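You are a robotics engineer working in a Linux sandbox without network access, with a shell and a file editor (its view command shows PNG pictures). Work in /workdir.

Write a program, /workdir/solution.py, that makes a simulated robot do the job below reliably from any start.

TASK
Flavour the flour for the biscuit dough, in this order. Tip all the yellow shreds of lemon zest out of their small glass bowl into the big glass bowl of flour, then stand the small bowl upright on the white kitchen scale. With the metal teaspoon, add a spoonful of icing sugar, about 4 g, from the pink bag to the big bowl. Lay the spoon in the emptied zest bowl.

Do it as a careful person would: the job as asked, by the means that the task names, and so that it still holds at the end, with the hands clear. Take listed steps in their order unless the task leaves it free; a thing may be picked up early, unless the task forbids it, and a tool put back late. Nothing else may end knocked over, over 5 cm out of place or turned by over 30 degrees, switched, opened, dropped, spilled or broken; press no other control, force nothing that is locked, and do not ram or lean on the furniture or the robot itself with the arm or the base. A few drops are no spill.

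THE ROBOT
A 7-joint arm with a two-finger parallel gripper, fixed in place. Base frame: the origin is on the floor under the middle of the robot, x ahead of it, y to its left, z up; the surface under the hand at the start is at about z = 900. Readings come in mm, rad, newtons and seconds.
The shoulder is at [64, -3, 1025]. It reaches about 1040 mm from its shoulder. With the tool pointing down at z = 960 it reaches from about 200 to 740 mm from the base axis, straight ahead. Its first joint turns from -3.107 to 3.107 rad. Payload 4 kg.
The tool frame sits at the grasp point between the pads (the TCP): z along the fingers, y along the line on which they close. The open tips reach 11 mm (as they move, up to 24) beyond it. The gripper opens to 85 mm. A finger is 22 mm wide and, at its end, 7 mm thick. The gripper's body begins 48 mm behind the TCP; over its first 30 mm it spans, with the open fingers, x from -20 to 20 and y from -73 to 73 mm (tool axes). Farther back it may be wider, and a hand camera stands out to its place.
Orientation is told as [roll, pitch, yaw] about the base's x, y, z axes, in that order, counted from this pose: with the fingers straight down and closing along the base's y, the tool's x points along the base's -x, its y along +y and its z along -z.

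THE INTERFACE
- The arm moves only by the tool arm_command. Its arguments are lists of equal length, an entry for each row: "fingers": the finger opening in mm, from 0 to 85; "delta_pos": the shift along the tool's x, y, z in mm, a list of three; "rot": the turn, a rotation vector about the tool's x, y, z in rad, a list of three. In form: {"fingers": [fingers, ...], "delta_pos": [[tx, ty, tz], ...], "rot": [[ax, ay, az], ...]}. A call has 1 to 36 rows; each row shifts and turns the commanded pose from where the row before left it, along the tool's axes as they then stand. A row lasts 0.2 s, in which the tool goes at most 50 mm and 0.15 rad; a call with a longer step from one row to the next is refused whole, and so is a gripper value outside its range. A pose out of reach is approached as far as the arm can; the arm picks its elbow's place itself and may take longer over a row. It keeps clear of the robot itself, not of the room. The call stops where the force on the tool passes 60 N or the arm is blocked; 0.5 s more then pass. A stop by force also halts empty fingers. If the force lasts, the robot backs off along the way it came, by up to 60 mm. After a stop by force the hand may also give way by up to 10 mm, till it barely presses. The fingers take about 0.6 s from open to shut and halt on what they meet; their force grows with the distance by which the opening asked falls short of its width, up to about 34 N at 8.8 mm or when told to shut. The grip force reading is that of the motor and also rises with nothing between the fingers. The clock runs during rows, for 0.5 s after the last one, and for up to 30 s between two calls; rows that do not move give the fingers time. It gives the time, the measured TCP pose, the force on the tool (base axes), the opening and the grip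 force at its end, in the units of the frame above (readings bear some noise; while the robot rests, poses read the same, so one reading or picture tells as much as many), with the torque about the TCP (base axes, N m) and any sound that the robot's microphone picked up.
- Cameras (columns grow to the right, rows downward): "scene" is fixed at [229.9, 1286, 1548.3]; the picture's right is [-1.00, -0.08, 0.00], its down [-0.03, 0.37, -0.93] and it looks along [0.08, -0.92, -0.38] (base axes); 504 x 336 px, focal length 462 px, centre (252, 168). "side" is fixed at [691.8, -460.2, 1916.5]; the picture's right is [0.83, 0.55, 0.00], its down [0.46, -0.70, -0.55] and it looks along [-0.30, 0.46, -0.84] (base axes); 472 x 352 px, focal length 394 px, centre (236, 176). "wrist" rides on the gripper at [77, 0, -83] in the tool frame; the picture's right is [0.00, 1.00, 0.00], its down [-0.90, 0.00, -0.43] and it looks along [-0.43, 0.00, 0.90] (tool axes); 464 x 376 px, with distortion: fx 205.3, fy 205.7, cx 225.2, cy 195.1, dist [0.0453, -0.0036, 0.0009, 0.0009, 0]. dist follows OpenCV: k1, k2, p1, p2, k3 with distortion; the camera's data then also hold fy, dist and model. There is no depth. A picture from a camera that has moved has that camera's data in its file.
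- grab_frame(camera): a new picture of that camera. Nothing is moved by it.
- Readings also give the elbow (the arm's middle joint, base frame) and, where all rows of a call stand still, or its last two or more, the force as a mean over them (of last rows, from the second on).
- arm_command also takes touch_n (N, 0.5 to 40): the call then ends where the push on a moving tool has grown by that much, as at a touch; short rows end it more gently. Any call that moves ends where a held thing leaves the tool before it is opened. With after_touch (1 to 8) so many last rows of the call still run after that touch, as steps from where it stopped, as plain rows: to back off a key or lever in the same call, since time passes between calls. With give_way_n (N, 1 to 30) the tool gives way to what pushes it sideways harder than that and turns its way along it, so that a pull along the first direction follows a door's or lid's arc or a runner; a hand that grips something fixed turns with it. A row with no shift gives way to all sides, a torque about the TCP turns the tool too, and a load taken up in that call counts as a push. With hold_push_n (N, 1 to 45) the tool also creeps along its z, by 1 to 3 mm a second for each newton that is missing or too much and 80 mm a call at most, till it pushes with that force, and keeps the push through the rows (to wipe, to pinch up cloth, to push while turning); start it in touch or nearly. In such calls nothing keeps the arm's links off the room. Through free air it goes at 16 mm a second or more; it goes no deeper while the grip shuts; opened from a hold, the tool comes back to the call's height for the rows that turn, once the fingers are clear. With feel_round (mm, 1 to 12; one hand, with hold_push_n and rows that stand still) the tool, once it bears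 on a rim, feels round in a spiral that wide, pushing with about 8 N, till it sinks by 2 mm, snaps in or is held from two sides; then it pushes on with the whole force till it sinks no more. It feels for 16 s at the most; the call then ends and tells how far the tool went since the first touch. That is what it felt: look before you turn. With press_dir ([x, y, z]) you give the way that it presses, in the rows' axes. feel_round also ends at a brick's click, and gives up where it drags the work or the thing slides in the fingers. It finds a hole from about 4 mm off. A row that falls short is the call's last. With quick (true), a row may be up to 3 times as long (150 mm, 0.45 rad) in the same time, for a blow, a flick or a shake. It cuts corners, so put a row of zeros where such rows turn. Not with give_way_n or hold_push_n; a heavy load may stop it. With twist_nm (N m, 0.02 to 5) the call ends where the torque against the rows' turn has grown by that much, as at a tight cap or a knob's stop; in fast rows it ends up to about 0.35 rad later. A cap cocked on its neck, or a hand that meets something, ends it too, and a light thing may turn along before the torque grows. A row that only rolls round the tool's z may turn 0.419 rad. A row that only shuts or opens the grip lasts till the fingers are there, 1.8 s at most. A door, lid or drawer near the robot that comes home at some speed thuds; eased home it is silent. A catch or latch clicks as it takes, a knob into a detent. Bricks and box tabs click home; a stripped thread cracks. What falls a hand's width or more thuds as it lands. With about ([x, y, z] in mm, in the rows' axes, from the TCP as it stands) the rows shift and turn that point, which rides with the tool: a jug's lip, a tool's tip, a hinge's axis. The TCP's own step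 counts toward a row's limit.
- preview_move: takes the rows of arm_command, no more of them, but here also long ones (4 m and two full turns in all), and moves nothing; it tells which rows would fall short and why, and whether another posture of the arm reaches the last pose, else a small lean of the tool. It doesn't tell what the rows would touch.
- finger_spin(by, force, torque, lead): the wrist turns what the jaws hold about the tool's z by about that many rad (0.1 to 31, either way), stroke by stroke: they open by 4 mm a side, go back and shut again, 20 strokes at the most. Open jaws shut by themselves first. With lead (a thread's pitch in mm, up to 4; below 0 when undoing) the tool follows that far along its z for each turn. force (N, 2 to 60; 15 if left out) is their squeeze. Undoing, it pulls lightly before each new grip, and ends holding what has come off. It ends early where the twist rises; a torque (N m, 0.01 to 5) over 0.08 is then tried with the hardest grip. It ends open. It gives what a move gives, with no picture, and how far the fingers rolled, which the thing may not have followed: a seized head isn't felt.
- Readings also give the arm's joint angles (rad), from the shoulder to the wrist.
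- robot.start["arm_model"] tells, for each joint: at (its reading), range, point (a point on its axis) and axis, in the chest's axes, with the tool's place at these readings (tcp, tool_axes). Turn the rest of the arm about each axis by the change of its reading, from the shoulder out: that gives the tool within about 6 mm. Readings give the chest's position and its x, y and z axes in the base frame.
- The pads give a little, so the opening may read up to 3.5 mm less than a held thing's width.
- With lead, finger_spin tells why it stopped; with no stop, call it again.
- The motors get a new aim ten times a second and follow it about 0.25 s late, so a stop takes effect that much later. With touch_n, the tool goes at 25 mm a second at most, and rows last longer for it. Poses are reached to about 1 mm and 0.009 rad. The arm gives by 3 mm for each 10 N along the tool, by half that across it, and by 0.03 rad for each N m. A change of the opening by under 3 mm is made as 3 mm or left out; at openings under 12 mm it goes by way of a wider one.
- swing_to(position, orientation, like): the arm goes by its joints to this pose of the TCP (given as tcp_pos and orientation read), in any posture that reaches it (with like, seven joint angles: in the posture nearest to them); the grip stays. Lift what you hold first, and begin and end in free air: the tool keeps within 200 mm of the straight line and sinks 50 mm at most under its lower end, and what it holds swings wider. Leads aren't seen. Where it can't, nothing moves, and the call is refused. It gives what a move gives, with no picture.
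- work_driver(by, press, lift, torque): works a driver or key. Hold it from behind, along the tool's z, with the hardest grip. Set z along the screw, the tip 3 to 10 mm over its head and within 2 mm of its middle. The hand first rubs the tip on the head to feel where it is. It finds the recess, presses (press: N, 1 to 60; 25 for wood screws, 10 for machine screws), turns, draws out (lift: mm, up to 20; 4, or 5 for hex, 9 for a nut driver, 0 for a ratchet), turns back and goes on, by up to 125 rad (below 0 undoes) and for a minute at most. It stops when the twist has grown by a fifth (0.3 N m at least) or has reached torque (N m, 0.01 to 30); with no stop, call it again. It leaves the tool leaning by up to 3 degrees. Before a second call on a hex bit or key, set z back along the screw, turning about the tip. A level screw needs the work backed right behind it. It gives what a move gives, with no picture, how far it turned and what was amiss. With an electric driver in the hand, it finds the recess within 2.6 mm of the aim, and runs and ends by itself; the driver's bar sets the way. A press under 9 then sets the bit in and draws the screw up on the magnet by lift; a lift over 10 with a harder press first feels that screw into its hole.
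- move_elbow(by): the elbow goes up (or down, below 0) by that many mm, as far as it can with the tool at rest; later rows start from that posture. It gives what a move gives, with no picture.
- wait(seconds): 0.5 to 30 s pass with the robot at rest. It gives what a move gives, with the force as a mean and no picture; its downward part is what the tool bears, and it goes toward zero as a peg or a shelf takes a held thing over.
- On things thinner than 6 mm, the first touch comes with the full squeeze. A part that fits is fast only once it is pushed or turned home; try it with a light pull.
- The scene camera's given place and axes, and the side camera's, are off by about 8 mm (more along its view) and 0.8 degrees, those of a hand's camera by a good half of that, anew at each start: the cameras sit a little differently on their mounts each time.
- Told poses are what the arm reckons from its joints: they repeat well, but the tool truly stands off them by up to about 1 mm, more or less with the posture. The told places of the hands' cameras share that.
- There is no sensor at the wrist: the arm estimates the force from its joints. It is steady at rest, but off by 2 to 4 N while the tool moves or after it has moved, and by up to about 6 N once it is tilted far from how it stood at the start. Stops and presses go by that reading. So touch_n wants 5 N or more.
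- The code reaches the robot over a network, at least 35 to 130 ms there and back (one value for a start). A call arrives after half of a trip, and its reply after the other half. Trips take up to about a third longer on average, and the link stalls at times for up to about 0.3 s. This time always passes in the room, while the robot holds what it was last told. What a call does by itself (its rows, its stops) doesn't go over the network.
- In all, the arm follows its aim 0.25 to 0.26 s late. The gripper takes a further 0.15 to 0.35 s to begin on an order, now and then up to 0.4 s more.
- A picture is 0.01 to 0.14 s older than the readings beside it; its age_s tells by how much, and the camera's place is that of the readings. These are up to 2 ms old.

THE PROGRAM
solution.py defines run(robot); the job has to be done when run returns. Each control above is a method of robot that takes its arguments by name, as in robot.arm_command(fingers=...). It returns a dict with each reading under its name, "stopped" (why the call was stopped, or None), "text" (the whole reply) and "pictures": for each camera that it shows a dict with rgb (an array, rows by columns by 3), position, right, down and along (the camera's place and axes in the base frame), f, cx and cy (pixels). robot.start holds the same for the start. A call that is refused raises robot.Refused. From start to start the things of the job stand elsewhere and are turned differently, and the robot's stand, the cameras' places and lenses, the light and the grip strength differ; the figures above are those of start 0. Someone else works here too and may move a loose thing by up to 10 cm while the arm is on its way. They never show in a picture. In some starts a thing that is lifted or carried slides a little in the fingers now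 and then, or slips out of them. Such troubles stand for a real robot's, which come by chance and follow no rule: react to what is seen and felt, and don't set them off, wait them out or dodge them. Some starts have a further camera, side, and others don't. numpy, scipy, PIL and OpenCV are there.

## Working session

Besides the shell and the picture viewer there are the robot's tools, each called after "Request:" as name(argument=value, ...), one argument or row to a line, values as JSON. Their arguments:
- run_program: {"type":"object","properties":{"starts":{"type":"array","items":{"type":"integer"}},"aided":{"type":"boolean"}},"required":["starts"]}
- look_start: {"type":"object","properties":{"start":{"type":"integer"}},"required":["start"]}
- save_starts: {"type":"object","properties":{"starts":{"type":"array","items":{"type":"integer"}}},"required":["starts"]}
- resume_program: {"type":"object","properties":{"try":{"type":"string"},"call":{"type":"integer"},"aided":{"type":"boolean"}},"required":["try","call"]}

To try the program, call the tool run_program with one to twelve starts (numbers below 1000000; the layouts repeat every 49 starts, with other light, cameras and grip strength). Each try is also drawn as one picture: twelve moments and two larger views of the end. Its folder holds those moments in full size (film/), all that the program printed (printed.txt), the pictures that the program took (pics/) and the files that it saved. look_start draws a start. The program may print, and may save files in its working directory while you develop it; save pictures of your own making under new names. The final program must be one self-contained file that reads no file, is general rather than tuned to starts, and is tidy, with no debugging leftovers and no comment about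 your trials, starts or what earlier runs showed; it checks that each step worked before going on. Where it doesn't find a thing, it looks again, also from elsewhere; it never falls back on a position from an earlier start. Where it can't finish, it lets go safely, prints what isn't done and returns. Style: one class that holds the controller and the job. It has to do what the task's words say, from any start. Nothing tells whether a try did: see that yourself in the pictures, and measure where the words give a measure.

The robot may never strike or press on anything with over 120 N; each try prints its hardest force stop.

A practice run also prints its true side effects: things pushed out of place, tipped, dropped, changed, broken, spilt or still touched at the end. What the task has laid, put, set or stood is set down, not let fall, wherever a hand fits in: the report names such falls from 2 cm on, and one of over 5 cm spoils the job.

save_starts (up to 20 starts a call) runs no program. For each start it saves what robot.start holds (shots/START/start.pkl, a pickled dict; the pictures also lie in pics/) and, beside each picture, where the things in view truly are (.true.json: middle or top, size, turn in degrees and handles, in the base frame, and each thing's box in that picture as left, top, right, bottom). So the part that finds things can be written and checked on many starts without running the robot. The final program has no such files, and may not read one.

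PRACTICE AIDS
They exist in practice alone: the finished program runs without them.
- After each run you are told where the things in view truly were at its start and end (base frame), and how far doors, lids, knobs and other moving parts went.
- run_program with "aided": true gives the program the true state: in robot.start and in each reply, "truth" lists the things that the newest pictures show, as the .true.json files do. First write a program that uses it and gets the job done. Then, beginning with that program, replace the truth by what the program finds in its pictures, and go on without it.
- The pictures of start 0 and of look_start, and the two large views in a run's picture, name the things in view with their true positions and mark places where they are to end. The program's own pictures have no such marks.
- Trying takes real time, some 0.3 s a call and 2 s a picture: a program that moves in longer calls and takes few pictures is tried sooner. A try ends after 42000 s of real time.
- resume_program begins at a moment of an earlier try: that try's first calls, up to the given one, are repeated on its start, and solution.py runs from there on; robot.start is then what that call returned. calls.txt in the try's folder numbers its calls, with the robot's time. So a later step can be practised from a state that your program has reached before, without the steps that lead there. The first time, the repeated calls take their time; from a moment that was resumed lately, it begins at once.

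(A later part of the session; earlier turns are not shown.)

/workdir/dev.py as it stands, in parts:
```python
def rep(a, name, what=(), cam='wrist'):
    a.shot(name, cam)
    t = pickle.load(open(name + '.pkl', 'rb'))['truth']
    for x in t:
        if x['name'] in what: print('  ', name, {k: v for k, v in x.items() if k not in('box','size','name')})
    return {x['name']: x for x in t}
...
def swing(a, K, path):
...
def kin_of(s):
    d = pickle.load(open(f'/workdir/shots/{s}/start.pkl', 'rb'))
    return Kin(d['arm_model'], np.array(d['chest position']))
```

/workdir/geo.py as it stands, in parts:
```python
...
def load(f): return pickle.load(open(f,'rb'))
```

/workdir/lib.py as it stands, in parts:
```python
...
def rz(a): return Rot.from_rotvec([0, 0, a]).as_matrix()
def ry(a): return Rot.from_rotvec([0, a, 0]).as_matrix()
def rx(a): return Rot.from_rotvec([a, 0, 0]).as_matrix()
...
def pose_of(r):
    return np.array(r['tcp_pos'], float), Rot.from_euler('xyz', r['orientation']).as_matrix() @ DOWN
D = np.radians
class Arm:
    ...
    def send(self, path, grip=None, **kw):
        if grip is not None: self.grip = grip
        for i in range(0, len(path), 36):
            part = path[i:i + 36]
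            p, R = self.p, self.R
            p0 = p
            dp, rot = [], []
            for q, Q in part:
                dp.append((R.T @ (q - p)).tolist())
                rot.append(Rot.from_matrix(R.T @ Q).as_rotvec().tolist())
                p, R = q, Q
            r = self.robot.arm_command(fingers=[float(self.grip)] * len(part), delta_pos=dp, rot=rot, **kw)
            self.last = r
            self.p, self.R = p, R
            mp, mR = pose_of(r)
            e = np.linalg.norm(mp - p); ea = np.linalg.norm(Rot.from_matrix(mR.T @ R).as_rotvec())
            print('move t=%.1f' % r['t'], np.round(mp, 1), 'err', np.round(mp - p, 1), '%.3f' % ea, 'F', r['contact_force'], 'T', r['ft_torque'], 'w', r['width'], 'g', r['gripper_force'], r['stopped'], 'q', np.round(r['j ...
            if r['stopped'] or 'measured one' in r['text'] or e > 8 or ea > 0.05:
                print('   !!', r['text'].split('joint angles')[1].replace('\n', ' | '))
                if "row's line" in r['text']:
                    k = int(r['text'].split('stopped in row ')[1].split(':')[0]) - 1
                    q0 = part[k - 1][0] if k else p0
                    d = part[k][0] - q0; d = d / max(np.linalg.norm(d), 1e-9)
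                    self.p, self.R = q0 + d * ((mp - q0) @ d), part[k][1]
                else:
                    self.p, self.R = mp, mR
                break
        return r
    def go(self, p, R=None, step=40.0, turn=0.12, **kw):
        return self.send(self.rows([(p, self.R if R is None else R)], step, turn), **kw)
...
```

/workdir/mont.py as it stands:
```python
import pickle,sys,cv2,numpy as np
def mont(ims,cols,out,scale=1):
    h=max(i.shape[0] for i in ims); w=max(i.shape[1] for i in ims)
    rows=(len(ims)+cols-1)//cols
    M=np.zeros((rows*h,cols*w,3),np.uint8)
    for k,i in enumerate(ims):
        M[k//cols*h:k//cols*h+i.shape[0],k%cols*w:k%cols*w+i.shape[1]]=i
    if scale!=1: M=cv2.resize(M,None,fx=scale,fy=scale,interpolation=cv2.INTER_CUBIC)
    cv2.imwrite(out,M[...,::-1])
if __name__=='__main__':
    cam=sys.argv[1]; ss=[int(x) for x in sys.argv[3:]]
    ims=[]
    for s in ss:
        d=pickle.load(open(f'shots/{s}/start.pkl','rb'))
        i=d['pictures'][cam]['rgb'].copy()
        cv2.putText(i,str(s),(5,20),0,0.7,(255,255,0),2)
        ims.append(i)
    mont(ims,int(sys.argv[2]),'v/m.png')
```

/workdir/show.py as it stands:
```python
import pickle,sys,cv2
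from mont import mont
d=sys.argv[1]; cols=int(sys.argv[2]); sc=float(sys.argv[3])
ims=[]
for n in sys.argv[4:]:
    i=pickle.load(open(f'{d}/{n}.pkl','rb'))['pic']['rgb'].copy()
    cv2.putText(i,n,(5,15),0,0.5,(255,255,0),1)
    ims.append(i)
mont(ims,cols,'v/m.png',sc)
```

```bash
cd /workdir; python3 - <<'E'
s=open('/workdir/lib.py').read()
s=s.replace("""'measured one' in r['text'] or e > 8 or ea > 0.05""","""'out of reach' in r['text']""")
open('/workdir/lib.py','w').write(s)
E
cat >> dev.py <<'E'
UNDER = np.array([[23, 0], [15, -6], [0, -10.5], [-15, -7], [-23, 0], [-30, 2], [-45, -0.5], [-60, -3.5], [-62, -5], [-73, -8], [-84, -10.5], [-100, -10.5], [-117, -9]])
UNDER = np.concatenate([np.linspace(p, q, 6) for p, q in zip(UNDER, UNDER[1:])])
def min_pitch(u, z, wall=-35, top=1050):
    for th in np.arange(0, 85, 0.5):
        c, s = np.cos(D(th)), np.sin(D(th))
        U = u + UNDER[:, 0] * c + UNDER[:, 1] * s; Z = z - UNDER[:, 0] * s + UNDER[:, 1] * c
        if not ((U < wall) & (Z < top)).any(): return th
    return 85
class Spoon:
    """spoon frame in the tool frame"""
    def __init__(s, tcp, R, centre, yaw, roll):
        S = rz(yaw) @ rx(roll); o = np.array(centre, float) + S @ [47, 0, 3.5]
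        s.o = R.T @ (o - tcp); s.S = R.T @ S
    def pose(s, c, head, pitch=0.0, roll=0.0):
        R = rz(head) @ ry(D(pitch)) @ rx(D(roll)) @ s.S.T
        return np.array(c, float) - R @ s.o, R
def spoon_of(f, roll):
    d = pickle.load(open(f, 'rb')); t = [x for x in d['truth'] if x['name'] == 'teaspoon'][0]
    p, R = pose_of(dict(tcp_pos=d['tcp'], orientation=d['ori']))
    return Spoon(p, R, t['centre'], D(t['yaw']), D(roll))
E
cat > p5.py <<'E'
def run(robot):
    a = Arm(robot); a.grip = 0
    K = kin_of(0)
    sp = spoon_of('/workdir/runs/012_start0/sp_lift.pkl', 19)
    G = np.array([327, -351, 0.]); h = D(84); U = np.array([np.cos(h), np.sin(h), 0])
    def at(u, z, th): return sp.pose(G + U * u + [0, 0, z], h, th)
    pts = [(0, 1085, 68), (0, 1010, 68), (10, 982, 66)] + [(u, z, min_pitch(u, z)) for u, z in [(22, 980), (21, 990), (20, 1000), (18, 1010), (17, 1020), (16, 1030), (15, 1040), (14, 1050), (14, 1060), (14, 1075)]]
    print(pts)
    path = [at(*x) for x in pts]
    a.go([350, 250, 1200])
    swing(a, K, [at(0, 1180, 30)] + path)
    rep(a, 'a0', ['teaspoon'])
    for k, x in enumerate(path):
        a.go(*x, step=(30 if k == 0 else 5), turn=(0.1 if k == 0 else 0.04))
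        if k in (0, 1, 3, 5, 7, 9, 12): rep(a, 'b%d' % k, ['teaspoon', 'bag of icing sugar'])
    a.go(*at(14, 1100, 0), step=10)
    rep(a, 'c0', ['teaspoon'])
E
cat lib.py kin.py dev.py p5.py > solution.py; tail -1 runs/012_start0/calls.txt
```

```text
74 93.5 s arm_command
```

Request:
resume_program(
  try="012_start0",
  call=74,
  aided=true,
)

```text
start 0: the program ran to its end; ended at 132 s after 26 calls; force stops 0; side effects: spilled 3 ml or g; teaspoon is still touched; something was spilt; picture: runs/013_start0/film.png
truly, at the start (base frame, mm): zest bowl middle [390.0, 130.0, 933.0], turned -90.0 degrees; glass mixing bowl middle [480.0, -130.0, 959.0], turned -90.0 degrees; kitchen scale pan top [653.0, 106.0, 918.0], turned -87.0 degrees; teaspoon middle [278.0, 414.0, 907.0], turned -70.0 degrees; bag of icing sugar middle [327.0, -351.0, 969.0], turned -96.0 degrees; kitchen scale tare button middle [552.0, 45.0, 919.0], slid to -0.0 (shut 0.0, open 2.0)
truly, at the end (base frame, mm): zest bowl middle [644.0, 102.0, 951.0], turned -77.0 degrees; glass mixing bowl middle [480.0, -130.0, 959.0], turned -90.0 degrees; kitchen scale pan top [653.0, 106.0, 918.0], turned -87.0 degrees; teaspoon middle [323.0, -383.0, 1096.0], turned 83.0 degrees; bag of icing sugar middle [327.0, -351.0, 969.0], turned -96.0 degrees; whisk middle [589.0, -403.0, 922.0], turned 62.0 degrees; cooker front left knob middle [480.0, -648.0, 807.0], turned to 180.0 degrees (shut 180.0, open 0.0); top baking unit drawer middle [484.0, -238.0, 771.0], slid to 0.0 (shut 0.0, open 475.0)
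truly, parts that move: kitchen scale tare button slides from 0 (shut) to 2 (open) mm: -0 at the start, -0 to -0 on the way, -0 at the end; cooker front left knob turns from 180 (shut) to 0 (open) degrees: 180 at the start, 180 to 180 on the way, 180 at the end; top baking unit drawer slides from 0 (shut) to 475 (open) mm: 0 at the start, 0 to 0 on the way, 0 at the end
.8, 1.9, -0.1] T [-0.17, 0.28, 0.12] w 8.0 g 33.9 None q [-1.71 -0.02 -0.81  2.01  0.22  0.53  2.34]
   b5 {'centre': [326.0, -366.0, 1032.0], 'yaw': 83.0, 'tilt': 49, 'foot_top_z': [975.0, 1089.0], 'handles': [[324.0, -379.0, 1046.0]]}
   b5 {'centre': [327.0, -351.0, 969.0], 'yaw': -96.0, 'tilt': 0, 'foot_top_z': [900.0, 1038.0]}
move t=122.5 [ 316.5 -381.6 1074.6] err [-0.1  0.4  0. ] 0.003 F [0.0, 2.0, -0.6] T [-0.19, 0.04, 0.1] w 8.0 g 33.4 None q [-1.72  0.03 -0.78  1.91  0.1   0.66  2.47]
move t=123.8 [ 315.1 -392.5 1075.9] err [-0.4 -0.1 -0.1] 0.005 F [-0.3, 2.8, -0.7] T [-0.49, 0.08, 0.03] w 8.0 g 33.9 None q [-1.74  0.13 -0.76  1.76  0.02  0.84  2.54]
   b7 {'centre': [324.0, -375.0, 1042.0], 'yaw': 83.0, 'tilt': 34, 'foot_top_z': [997.0, 1088.0], 'handles': [[323.0, -391.0, 1053.0]]}
   b7 {'centre': [327.0, -351.0, 969.0], 'yaw': -96.0, 'tilt': 0, 'foot_top_z': [900.0, 1038.0]}
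move t=125.4 [ 314.5 -402.  1075.4] err [0.1 0.2 0.6] 0.006 F [0.8, 1.2, -1.0] T [-0.22, 0.18, -0.01] w 8.0 g 33.5 None q [-1.72  0.27 -0.75  1.59  0.01  1.05  2.54]
move t=126.8 [ 313.8 -408.8 1073.8] err [0.1 0.5 0.2] 0.007 F [-0.7, 1.4, 0.9] T [-0.02, 0.0, 0.11] w 8.0 g 33.7 None q [-1.71  0.39 -0.73  1.44 -0.02  1.22  2.54]
   b9 {'centre': [324.0, -382.0, 1048.0], 'yaw': 83.0, 'tilt': 15, 'foot_top_z': [1023.0, 1073.0], 'handles': [[322.0, -400.0, 1053.0]]}
   b9 {'centre': [327.0, -351.0, 969.0], 'yaw': -96.0, 'tilt': 0, 'foot_top_z': [900.0, 1038.0]}
move t=128.2 [ 313.3 -413.3 1074.5] err [0.1 0.5 0.2] 0.007 F [0.2, 1.0, -1.0] T [0.03, 0.02, 0.08] w 8.0 g 33.5 None q [-1.69  0.48 -0.72  1.33 -0.04  1.35  2.52]
move t=129.5 [ 313.6 -415.3 1075.3] err [0.6 0.9 0.7] 0.005 F [0.2, 0.4, -1.1] T [0.08, 0.01, 0.2] w 8.0 g 33.6 None q [-1.66  0.57 -0.71  1.21 -0.06  1.49  2.5 ]
move t=130.7 [ 313.3 -415.9 1088.9] err [ 0.4  0.4 -0. ] 0.004 F [1.8, 0.3, -1.2] T [0.07, 0.19, 0.19] w 8.0 g 33.6 None q [-1.66  0.57 -0.71  1.16 -0.06  1.54  2.48]
   b12 {'centre': [324.0, -383.0, 1071.0], 'yaw': 83.0, 'tilt': 1, 'foot_top_z': [1063.0, 1079.0], 'handles': [[321.0, -402.0, 1071.0]]}
   b12 {'centre': [327.0, -351.0, 969.0], 'yaw': -96.0, 'tilt': 0, 'foot_top_z': [900.0, 1038.0]}
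move t=131.8 [ 312.3 -415.6 1114.2] err [-0.6  0.7  0.3] 0.004 F [1.8, 0.3, -0.3] T [-0.02, 0.26, 0.08] w 8.0 g 33.8 None q [-1.64  0.56 -0.71  1.09 -0.07  1.61  2.47]
   c0 {'centre': [323.0, -383.0, 1096.0], 'yaw': 83.0, 'tilt': 2, 'foot_top_z': [1088.0, 1104.0], 'handles': [[321.0, -402.0, 1096.0]]}
```

```bash
cd /workdir; head -20 runs/013_start0/printed.txt | cut -c1-300 | grep -v "'yaw': -96";  python3 show.py runs/013_start0 3 1.4 a0 b0 b1 b3 b5 b7 b9 b12 c0
```

```text
[(0, 1085, 68), (0, 1010, 68), (10, 982, 66), (22, 980, np.float64(57.0)), (21, 990, np.float64(54.0)), (20, 1000, np.float64(48.0)), (18, 1010, np.float64(42.5)), (17, 1020, np.float64(33.5)), (16, 1030, np.float64(23.5)), (15, 1040, np.float64(14.5)), (14, 1050, np.float64(7.5)), (14, 1060, np.flo
move t=95.0 [ 350.5  249.9 1200.1] err [ 0.5 -0.1  0.1] 0.003 F [0.3, 1.0, -0.9] T [-0.08, -0.04, 0.01] w 8.0 g 34.1 None q [ 1.03  0.3   0.27  1.05  0.14  1.95 -2.16]
posture 0.29 (array([-1.44,  0.17, -0.41,  1.17, -0.06,  1.42,  2.59]), array([-1.65,  0.56, -0.68,  1.17, -0.08,  1.54,  2.5 ]))
 stage 102.8 [ 412.  -77. 1232.] [-0.22  0.1  -0.06  1.16  0.06  1.82  0.22] [-0.134, 0.094, 0.052, 1.162, 0.042, 1.817, 0.225]
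swing 110.3 [-0.5  0.3  0.1] [-1.41, 0.164, -0.374, 1.175, -0.066, 1.421, 2.595] None : [[1.0, 0.0, 0.0], [0.0, 1.0, 0.0], [0.0, 0.0, 1.0]]
   a0 {'centre': [322.0, -393.0, 1200.0], 'yaw': 83.0, 'tilt': 31, 'foot_top_z': [1158.0, 1242.0], 'handles': [[320.0, -410.0, 1210.0]]}
move t=112.3 [ 317.7 -367.  1164.8] err [-0.4  0.4  0. ] 0.004 F [-1.8, 1.2, 0.1] T [0.1, -0.09, 0.41] w 8.0 g 33.7 None q [-1.55 -0.25 -0.71  2.04  0.53  0.48  2.07]
   b0 {'centre': [324.0, -372.0, 1127.0], 'yaw': 82.0, 'tilt': 68, 'foot_top_z': [1059.0, 1194.0], 'handles': [[324.0, -379.0, 1145.0]]}
move t=115.9 [ 318.3 -367.1 1089.1] err [ 0.2  0.3 -0.7] 0.005 F [-2.3, 1.0, -0.1] T [0.04, -0.16, 0.46] w 8.0 g 33.2 None q [-2.02 -0.24 -1.15  2.22  0.87  0.22  1.67]
   b1 {'centre': [325.0, -372.0, 1051.0], 'yaw': 82.0, 'tilt': 68, 'foot_top_z': [984.0, 1119.0], 'handles': [[324.0, -379.0, 1069.0]]}
move t=117.8 [ 318.9 -360.1 1061.2] err [0.1 0.1 0.1] 0.003 F [-0.5, 0.2, 1.0] T [0.15, 0.09, 0.23] w 8.0 g 33.8 None q [-2.19 -0.26 -1.29  2.28  0.9   0.14  1.61]
move t=119.1 [ 319.5 -360.4 1055.5] err [ 0.7 -0.1  0.5] 0.004 F [-1.0, 1.1, -0.8] T [-0.25, 0.12, 0.34] w 8.0 g 33.6 None q [-1.86 -0.08 -1.04  2.17  0.66  0.35  1.87]
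   b3 {'centre': [327.0, -358.0, 1018.0], 'yaw': 83.0, 'tilt': 58, 'foot_top_z': [955.0, 1080.0], 'handles': [[326.0, -368.0, 1034.0]]}
move t=120.1 [ 318.7 -365.1 1063.2] err [ 0.4  0.1 -0. ] 0.003 F [-1.0, 0.9, -0.2] T [0.04, -0.06, 0.15] w 8.0 g 33.6 None q [-1.76 -0.07 -0.91  2.11  0.45  0.41  2.1 ]
move t=121.3 [ 317.9 -373.7 1068.7] err [ 0.5 -0.1 -0.4] 0.004 F [0.8, 1.9, -0.1] T [-0.17, 0.28, 0.12] w 8.0 g 33.9 None q [-1.71 -0.02 -0.81  2.01  0.22  0.53  2.34]
   b5 {'centre': [326.0, -366.0, 1032.0], 'yaw': 83.0, 'tilt': 49, 'foot_top_z': [975.0, 1089.0], 'handles': [[324.0, -379.0, 1046.0]]}
```

View /workdir/v/m.png

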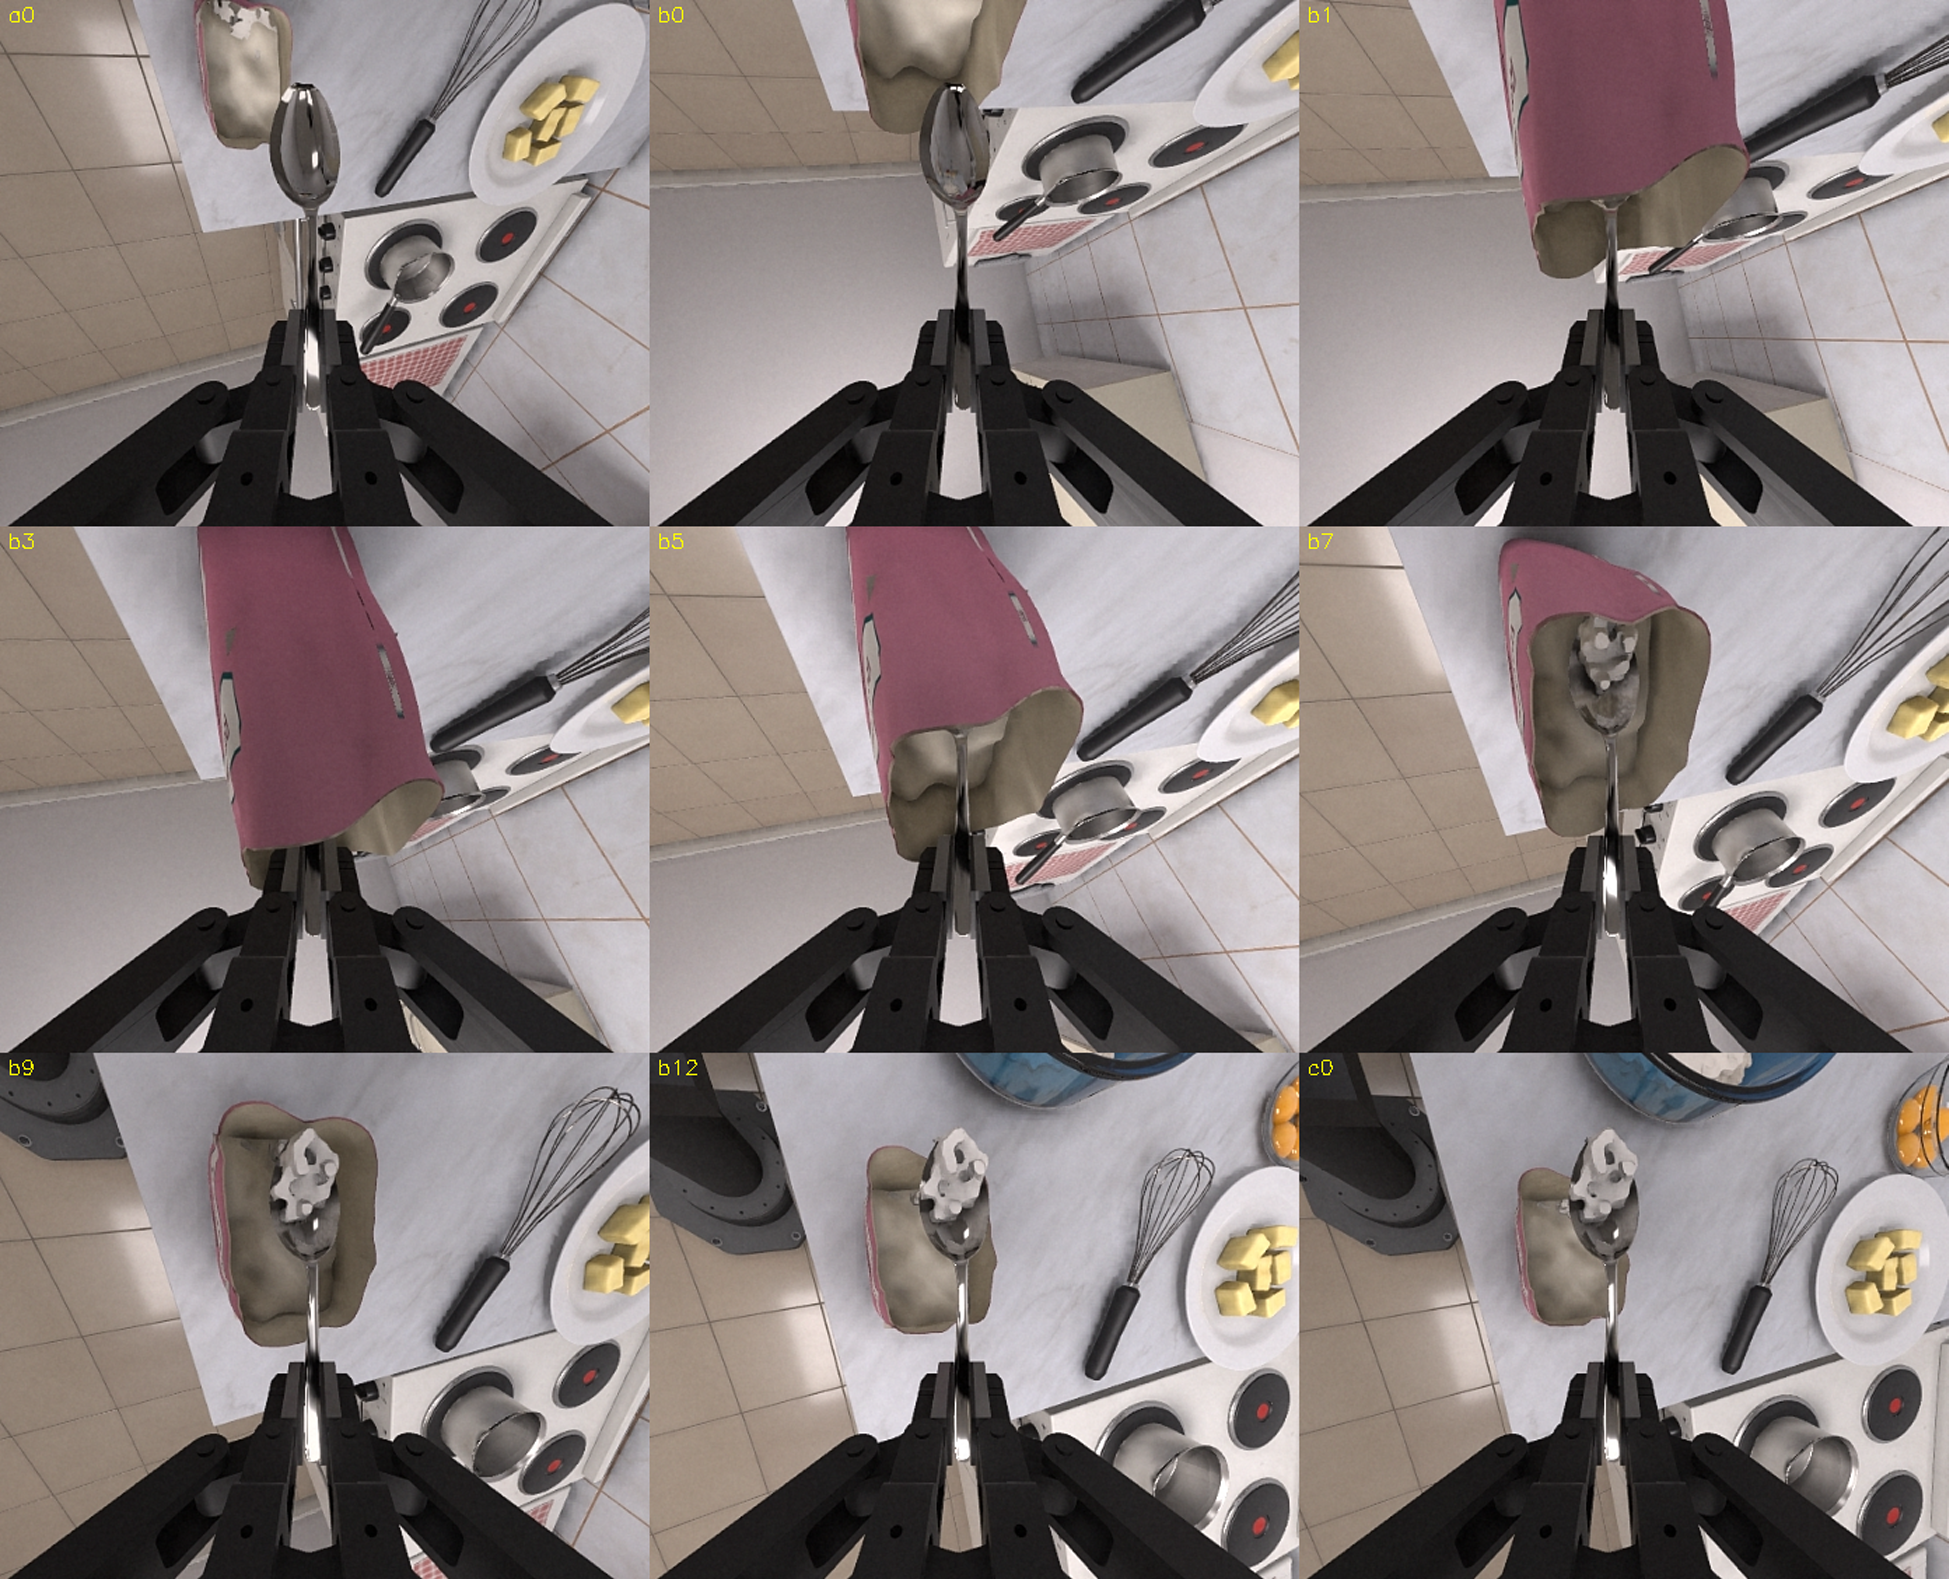

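```bash
cd /workdir; cat > p6.py <<'E'
def run(robot):
    a = Arm(robot); a.grip = 0
    sp = spoon_of('/workdir/runs/012_start0/sp_lift.pkl', 19)
    a.go(*sp.pose([480, -130, 1080], D(110), 0), step=15, turn=0.05)
    rep(a, 'c1', ['teaspoon'])
    a.go(*sp.pose([644, 102, 1020], D(140), 0), step=15, turn=0.05)
    rep(a, 'c2', ['teaspoon'])
    for th, z in ((20, 990), (35, 980), (50, 975), (65, 975), (80, 975)):
        a.go(*sp.pose([644, 102, z], D(140), th), step=15, turn=0.08)
        rep(a, 'd%d' % th, ['teaspoon'])
    a.go(*sp.pose([600, 130, 1060], D(140), 20), step=15, turn=0.08)
    rep(a, 'e', ['teaspoon'])
    rep(a, 'es', ['teaspoon'], 'side')
E
cat lib.py kin.py dev.py p6.py > solution.py; tail -1 runs/013_start0/calls.txt
```

```text
100 131.9 s grab_frame
```

Request:
resume_program(
  try="013_start0",
  call=99,
  aided=true,
)

```text
start 0: the program ran to its end; ended at 152 s after 17 calls; force stops 0; side effects: teaspoon is still touched; picture: runs/014_start0/film.png
truly, at the start (base frame, mm): zest bowl middle [390.0, 130.0, 933.0], turned -90.0 degrees; glass mixing bowl middle [480.0, -130.0, 959.0], turned -90.0 degrees; kitchen scale pan top [653.0, 106.0, 918.0], turned -87.0 degrees; teaspoon middle [278.0, 414.0, 907.0], turned -70.0 degrees; bag of icing sugar middle [327.0, -351.0, 969.0], turned -96.0 degrees; kitchen scale tare button middle [552.0, 45.0, 919.0], slid to -0.0 (shut 0.0, open 2.0)
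truly, at the end (base frame, mm): zest bowl middle [644.0, 102.0, 951.0], turned -77.0 degrees; glass mixing bowl middle [480.0, -130.0, 959.0], turned -90.0 degrees; kitchen scale pan top [653.0, 106.0, 918.0], turned -87.0 degrees; teaspoon middle [635.0, 101.0, 1072.0], turned 139.0 degrees; bag of icing sugar middle [327.0, -351.0, 969.0], turned -96.0 degrees; kitchen scale middle [635.0, 105.0, 909.0], turned -87.0 degrees; kitchen scale tare button middle [552.0, 45.0, 919.0], slid to -0.0 (shut 0.0, open 2.0); filling bowl middle [850.0, 50.0, 927.0], turned -90.0 degrees; icing bowl middle [855.0, 195.0, 927.0], turned -90.0 degrees; pastry brush middle [650.0, 310.0, 906.0], turned -2.0 degrees; open bag of flour middle [1025.0, 50.0, 994.0], turned -96.0 degrees; round biscuit middle [840.0, 366.0, 909.0], turned -90.0 degrees; ring biscuit middle [798.0, 390.0, 909.0], turned -5.0 degrees; lid middle [1030.0, 185.0, 1145.0], turned -80.0 degrees; amaretto bottle middle [1030.0, 185.0, 1026.0], turned -80.0 degrees; biscuit dough middle [600.0, 450.0, 912.0]
truly, parts that move: kitchen scale tare button slides from 0 (shut) to 2 (open) mm: -0 at the start, -0 to -0 on the way, -0 at the end; top baking unit drawer slides from 0 (shut) to 475 (open) mm: 0 at the start, 0 to 0 on the way, 0 at the end
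 0.  0.3] 0.007 F [0.5, -2.1, 0.7] T [0.17, 0.09, 0.33] w 8.0 g 34.1 None q [-1.16  0.55 -0.83  1.22 -0.02  1.46  2.34]
   c1 {'centre': [496.0, -174.0, 1076.0], 'yaw': 109.0, 'tilt': 2, 'foot_top_z': [1067.0, 1085.0], 'handles': [[503.0, -193.0, 1076.0]]}
move t=141.2 [ 701.3   44.3 1033.7] err [ 0.3 -0.5 -0.2] 0.005 F [0.7, 0.3, -0.8] T [0.14, 0.05, 0.22] w 8.0 g 33.9 None q [-0.31  0.98 -0.77  0.56  0.2   1.67  2.31]
   c2 {'centre': [680.0, 71.0, 1015.0], 'yaw': 139.0, 'tilt': 2, 'foot_top_z': [1007.0, 1024.0], 'handles': [[695.0, 59.0, 1015.0]]}
move t=142.8 [ 693.5   50.2 1031.4] err [-0.1 -0.8  0.8] 0.005 F [0.0, -0.3, -0.4] T [0.06, -0.07, 0.15] w 8.0 g 34.0 None q [-0.37  0.71 -0.74  1.09  0.32  1.17  2.25]
   d20 {'centre': [679.0, 72.0, 1003.0], 'yaw': 139.0, 'tilt': 21, 'foot_top_z': [971.0, 1035.0], 'handles': [[693.0, 60.0, 1009.0]]}
move t=144.2 [ 684.6   59.3 1037.9] err [ 0.9 -0.   0.4] 0.008 F [0.1, 1.4, -0.2] T [0.1, 0.12, 0.05] w 8.0 g 33.6 None q [-0.32  0.55 -0.69  1.38  0.51  0.88  2.09]
   d35 {'centre': [676.0, 75.0, 1004.0], 'yaw': 139.0, 'tilt': 36, 'foot_top_z': [956.0, 1051.0], 'handles': [[688.0, 65.0, 1015.0]]}
move t=145.6 [ 671.2   70.1 1046.4] err [ 0.4 -0.1  0.9] 0.006 F [-0.2, 0.9, -0.6] T [-0.01, 0.01, 0.13] w 8.0 g 34.1 None q [-0.12  0.4  -0.5   1.63  0.81  0.67  1.77]
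   d50 {'centre': [670.0, 81.0, 1009.0], 'yaw': 139.0, 'tilt': 51, 'foot_top_z': [950.0, 1068.0], 'handles': [[679.0, 73.0, 1024.0]]}
move t=147.0 [ 656.1   82.7 1054.9] err [ 0.3 -0.1  1.1] 0.003 F [0.4, 1.1, -0.5] T [0.05, 0.13, 0.13] w 8.0 g 33.9 None q [ 0.17  0.34 -0.28  1.85  1.35  0.62  1.2 ]
   d65 {'centre': [662.0, 87.0, 1017.0], 'yaw': 138.0, 'tilt': 66, 'foot_top_z': [950.0, 1083.0], 'handles': [[669.0, 82.0, 1034.0]]}
move t=148.4 [ 640.5   96.2 1057.3] err [ 0.9 -0.2  0.7] 0.006 F [-0.4, 1.5, 0.5] T [-0.02, 0.23, 0.15] w 8.0 g 33.3 None q [ 0.36  0.39 -0.24  2.02  1.8   0.9   0.71]
   d80 {'centre': [654.0, 94.0, 1021.0], 'yaw': 135.0, 'tilt': 81, 'foot_top_z': [951.0, 1091.0], 'handles': [[657.0, 92.0, 1040.0]]}
move t=151.8 [ 649.7   79.1 1101.3] err [0.1 0.1 0.7] 0.010 F [1.2, 1.3, -0.4] T [-0.19, 0.24, 0.21] w 8.0 g 33.9 None q [-0.31  0.55 -0.65  1.1   0.19  1.26  2.25]
   e {'centre': [635.0, 101.0, 1072.0], 'yaw': 139.0, 'tilt': 21, 'foot_top_z': [1040.0, 1105.0], 'handles': [[649.0, 89.0, 1079.0]]}
   es {'centre': [635.0, 101.0, 1072.0], 'yaw': 139.0, 'tilt': 22, 'foot_top_z': [1040.0, 1105.0], 'handles': [[649.0, 89.0, 1079.0]]}
```

```bash
cd /workdir && ls && cat lib.py kin.py dev.py
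```

```text
cal.py
dev.py
fix0_4.npy
fix10_3.npy
fix10_6.npy
geo.py
kin.py
lib.py
mont.py
p1.py
p2.py
p3.py
p4.py
p5.py
p6.py
pics
runs
shots
show.py
solution.py
start0
tab.py
v
z.py
import pickle
import numpy as np
import cv2
from scipy.spatial.transform import Rotation as Rot

DOWN = np.diag([-1.0, 1.0, -1.0])
def rz(a): return Rot.from_rotvec([0, 0, a]).as_matrix()
def ry(a): return Rot.from_rotvec([0, a, 0]).as_matrix()
def rx(a): return Rot.from_rotvec([a, 0, 0]).as_matrix()
def rv(v): return Rot.from_rotvec(v).as_matrix()
def pose_of(r):
    return np.array(r['tcp_pos'], float), Rot.from_euler('xyz', r['orientation']).as_matrix() @ DOWN
D = np.radians

class Arm:
    def __init__(self, robot):
        self.robot = robot
        self.last = robot.start
        self.p, self.R = pose_of(robot.start)
        self.grip = min(85.0, robot.start['width'])
        self.log = []
    def rows(self, poses, step=40.0, turn=0.12):
        p, R = self.p, self.R
        out = []
        for q, Q in poses:
            q = np.array(q, float)
            w = Rot.from_matrix(R.T @ Q).as_rotvec()
            n = int(max(1, np.ceil(np.linalg.norm(q - p) / step), np.ceil(np.linalg.norm(w) / turn)))
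            for k in range(1, n + 1):
                out.append((p + (q - p) * k / n, R @ rv(w * k / n)))
            p, R = q, Q
        return out
    def send(self, path, grip=None, **kw):
        if grip is not None: self.grip = grip
        for i in range(0, len(path), 36):
            part = path[i:i + 36]
            p, R = self.p, self.R
            p0 = p
            dp, rot = [], []
            for q, Q in part:
                dp.append((R.T @ (q - p)).tolist())
                rot.append(Rot.from_matrix(R.T @ Q).as_rotvec().tolist())
                p, R = q, Q
            r = self.robot.arm_command(fingers=[float(self.grip)] * len(part), delta_pos=dp, rot=rot, **kw)
            self.last = r
            self.p, self.R = p, R
            mp, mR = pose_of(r)
            e = np.linalg.norm(mp - p); ea = np.linalg.norm(Rot.from_matrix(mR.T @ R).as_rotvec())
            print('move t=%.1f' % r['t'], np.round(mp, 1), 'err', np.round(mp - p, 1), '%.3f' % ea, 'F', r['contact_force'], 'T', r['ft_torque'], 'w', r['width'], 'g', r['gripper_force'], r['stopped'], 'q', np.round(r['joint angles'], 2) if 'joint angles' in r else '')
            if r['stopped'] or 'out of reach' in r['text']:
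                print('   !!', r['text'].split('joint angles')[1].replace('\n', ' | '))
                if "row's line" in r['text']:
                    k = int(r['text'].split('stopped in row ')[1].split(':')[0]) - 1
                    q0 = part[k - 1][0] if k else p0
                    d = part[k][0] - q0; d = d / max(np.linalg.norm(d), 1e-9)
                    self.p, self.R = q0 + d * ((mp - q0) @ d), part[k][1]
                else:
                    self.p, self.R = mp, mR
                break
        return r
    def go(self, p, R=None, step=40.0, turn=0.12, **kw):
        return self.send(self.rows([(p, self.R if R is None else R)], step, turn), **kw)
    def shot(self, name, cam='wrist'):
        r = self.robot.grab_frame(camera=cam)
        pic = r['pictures'][cam]
        d = dict(pic=pic, tcp=self.last['tcp_pos'], ori=self.last['orientation'], truth=r.get('truth'), width=self.last['width'])
        pickle.dump(d, open(name + '.pkl', 'wb'))
        return pic
    def look(self, target, dist, yaw=0.0, lean=0.0):
        """camera `dist` from target; lean 0 = camera axis vertical"""
        R = rz(yaw) @ ry(D(25.5) + lean) @ DOWN
        a = R @ np.array([-0.43, 0, 0.903])
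        cam = np.array(target, float) - a * dist
        return self.go(cam - R @ np.array([77.0, 0, -83.0]), R)
    def preview(self, poses):
        p, R = self.p, self.R
        dp, rot = [], []
        for q, Q in poses:
            dp.append((R.T @ (np.array(q) - p)).tolist())
            rot.append(Rot.from_matrix(R.T @ Q).as_rotvec().tolist())
            p, R = np.array(q, float), Q
        r = self.robot.preview_move(fingers=[float(self.grip)] * len(dp), delta_pos=dp, rot=rot)
        print('preview', {k: v for k, v in r.items()})
        return r
def truth(r):
    return {t['name']: t for t in r['truth']} if isinstance(r['truth'], list) else {t['name']: t for t in r['truth']['things']}
class Kin:
    def __init__(self, model, chest):
        self.at = np.array(model['at']); self.lim = np.array(model['range'])
        self.pt = np.array(model['point']) + chest; self.ax = np.array(model['axis'])
        self.ax /= np.linalg.norm(self.ax, axis=1)[:, None]
        self.tcp = np.array(model['tcp']) + chest
        self.R0 = Rot.from_matrix(np.array(model['tool_axes']).T).as_matrix()
        self.K = np.array([np.cross(np.eye(3), a) for a in self.ax])
    def fk(self, q):
        R, t = np.eye(3), np.zeros(3)
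        pts, axes = [], []
        for k in range(7):
            pts.append(R @ self.pt[k] + t); axes.append(R @ self.ax[k])
            d = q[k] - self.at[k]
            S = np.eye(3) + np.sin(d) * self.K[k] + (1 - np.cos(d)) * self.K[k] @ self.K[k]
            t = t + R @ (self.pt[k] - S @ self.pt[k]); R = R @ S
        return R @ self.tcp + t, R @ self.R0, np.array(pts), np.array(axes)
    def ik(self, q, p, R, n=30, pull=0.0):
        q = np.array(q, float)
        for i in range(n):
            tp, tR, pts, axes = self.fk(q)
            e = np.r_[(p - tp) / 400, Rot.from_matrix(R @ tR.T).as_rotvec()]
            if np.abs(e).max() < 1e-3 and (i > 3 or not pull): break
            J = np.r_[np.cross(axes, tp - pts).T / 400, axes.T]
            Ji = J.T @ np.linalg.inv(J @ J.T + 1e-3 * np.eye(6))
            g = np.clip(self.lim[:, 0] + 0.3 - q, 0, None) - np.clip(q - self.lim[:, 1] + 0.3, 0, None)
            g[2] -= pull * q[2]
            dq = Ji @ e + (np.eye(7) - Ji @ J) @ g * 0.5
            q = np.clip(q + dq * min(1, 0.3 / np.abs(dq).max()), self.lim[:, 0], self.lim[:, 1])
        return q, np.abs(e).max()
    def follow(self, q, path):
        Q = []
        for p, R in path:
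            q, e = self.ik(q, p, R, n=12)
            if e > 5e-3: return None
            Q.append(q)
        return np.array(Q)
    def score(self, Q):
        margin = np.minimum(Q - self.lim[:, 0], self.lim[:, 1] - Q).min()
        low = min(self.fk(q)[2][3][2] for q in Q[::3])
        return min(margin, 0.35) * 3 + (low - 1300) / 500 - 0.05 * np.abs(np.diff(Q, axis=0)).sum()
    def posture(self, path):
        p, R = path[0]
        az = np.arctan2(p[1], p[0] - 60)
        best = (-9, None)
        for sw in (0, -0.9, 0.9):
            for q7 in (-2, 0, 2):
                q, e = self.ik([az + 0.8 * sw, 0.6, sw, 1.4, 0, 1.2, q7], p, R, n=40)
                if e > 2e-3: continue
                Q = self.follow(q, path)
                if Q is None: continue
                s = self.score(Q)
                if s > best[0]: best = (s, Q)
        return best
    def reach(self, q, p):
        q = np.array(q, float)
        for i in range(20):
            tp, tR, pts, axes = self.fk(q)
            J = np.cross(axes, tp - pts).T
            dq = J.T @ np.linalg.solve(J @ J.T + 100 * np.eye(3), p - tp)
            q = np.clip(q + dq * min(1, 0.2 / max(1e-9, np.abs(dq).max())), self.lim[:, 0] + 0.05, self.lim[:, 1] - 0.05)
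        return q
    def stages(self, qa, qb, depth=0):
        pa, pb = self.fk(qa)[0], self.fk(qb)[0]
        T = np.linspace(0, 1, 9)
        P = np.array([self.fk(qa + t * (qb - qa))[0] for t in T])
        off = P - (pa + T[:, None] * (pb - pa))
        if depth > 3 or (off[:, 2].min() > -25 and np.linalg.norm(off, axis=1).max() < 130): return [qb]
        mid = P[4].copy(); mid[:2] = (P[4, :2] + (pa + pb)[:2] / 2) / 2; mid[2] = max(pa[2], pb[2])
        qm = self.reach((qa + qb) / 2, mid)
        return self.stages(qa, qm, depth + 1) + self.stages(qm, qb, depth + 1)
def rep(a, name, what=(), cam='wrist'):
    a.shot(name, cam)
    t = pickle.load(open(name + '.pkl', 'rb'))['truth']
    for x in t:
        if x['name'] in what: print('  ', name, {k: v for k, v in x.items() if k not in('box','size','name')})
    return {x['name']: x for x in t}
def dense(poses, step=40, turn=0.15):
    a = Arm.__new__(Arm); a.p, a.R = np.array(poses[0][0], float), poses[0][1]
    return [(a.p, a.R)] + a.rows(poses[1:], step, turn)
def swing(a, K, path):
    s, Q = K.posture(dense(path))
    print('posture', round(s, 2), None if Q is None else (Q[0].round(2), Q[-1].round(2)))
    for q in K.stages(np.array(a.last['joint angles']), Q[0])[:-1]:
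        p, R = K.fk(q)[:2]
        r = a.robot.swing_to(position=list(map(float, p)), orientation=Rot.from_matrix(R @ DOWN.T).as_euler('xyz').tolist(), like=q.tolist())
        print(' stage', r['t'], p.round(), q.round(2), r['joint angles'])
    p, R = path[0]
    r = a.robot.swing_to(position=list(map(float, p)), orientation=Rot.from_matrix(R @ DOWN.T).as_euler('xyz').tolist(), like=Q[0].tolist())
    a.last = r; a.p, a.R = np.array(p, float), R
    print('swing', r['t'], np.round(np.array(r['tcp_pos']) - p, 1), r['joint angles'], r['stopped'], r['text'].split('chest axes')[1].split('\n', 1)[-1])
def kin_of(s):
    d = pickle.load(open(f'/workdir/shots/{s}/start.pkl', 'rb'))
    return Kin(d['arm_model'], np.array(d['chest position']))
UNDER = np.array([[23, 0], [15, -6], [0, -10.5], [-15, -7], [-23, 0], [-30, 2], [-45, -0.5], [-60, -3.5], [-62, -5], [-73, -8], [-84, -10.5], [-100, -10.5], [-117, -9]])
UNDER = np.concatenate([np.linspace(p, q, 6) for p, q in zip(UNDER, UNDER[1:])])
def min_pitch(u, z, wall=-35, top=1050):
    for th in np.arange(0, 85, 0.5):
        c, s = np.cos(D(th)), np.sin(D(th))
        U = u + UNDER[:, 0] * c + UNDER[:, 1] * s; Z = z - UNDER[:, 0] * s + UNDER[:, 1] * c
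        if not ((U < wall) & (Z < top)).any(): return th
    return 85
class Spoon:
    """spoon frame in the tool frame"""
    def __init__(s, tcp, R, centre, yaw, roll):
        S = rz(yaw) @ rx(roll); o = np.array(centre, float) + S @ [47, 0, 3.5]
        s.o = R.T @ (o - tcp); s.S = R.T @ S
    def pose(s, c, head, pitch=0.0, roll=0.0):
        R = rz(head) @ ry(D(pitch)) @ rx(D(roll)) @ s.S.T
        return np.array(c, float) - R @ s.o, R
def spoon_of(f, roll):
    d = pickle.load(open(f, 'rb')); t = [x for x in d['truth'] if x['name'] == 'teaspoon'][0]
    p, R = pose_of(dict(tcp_pos=d['tcp'], orientation=d['ori']))
    return Spoon(p, R, t['centre'], D(t['yaw']), D(roll))
```

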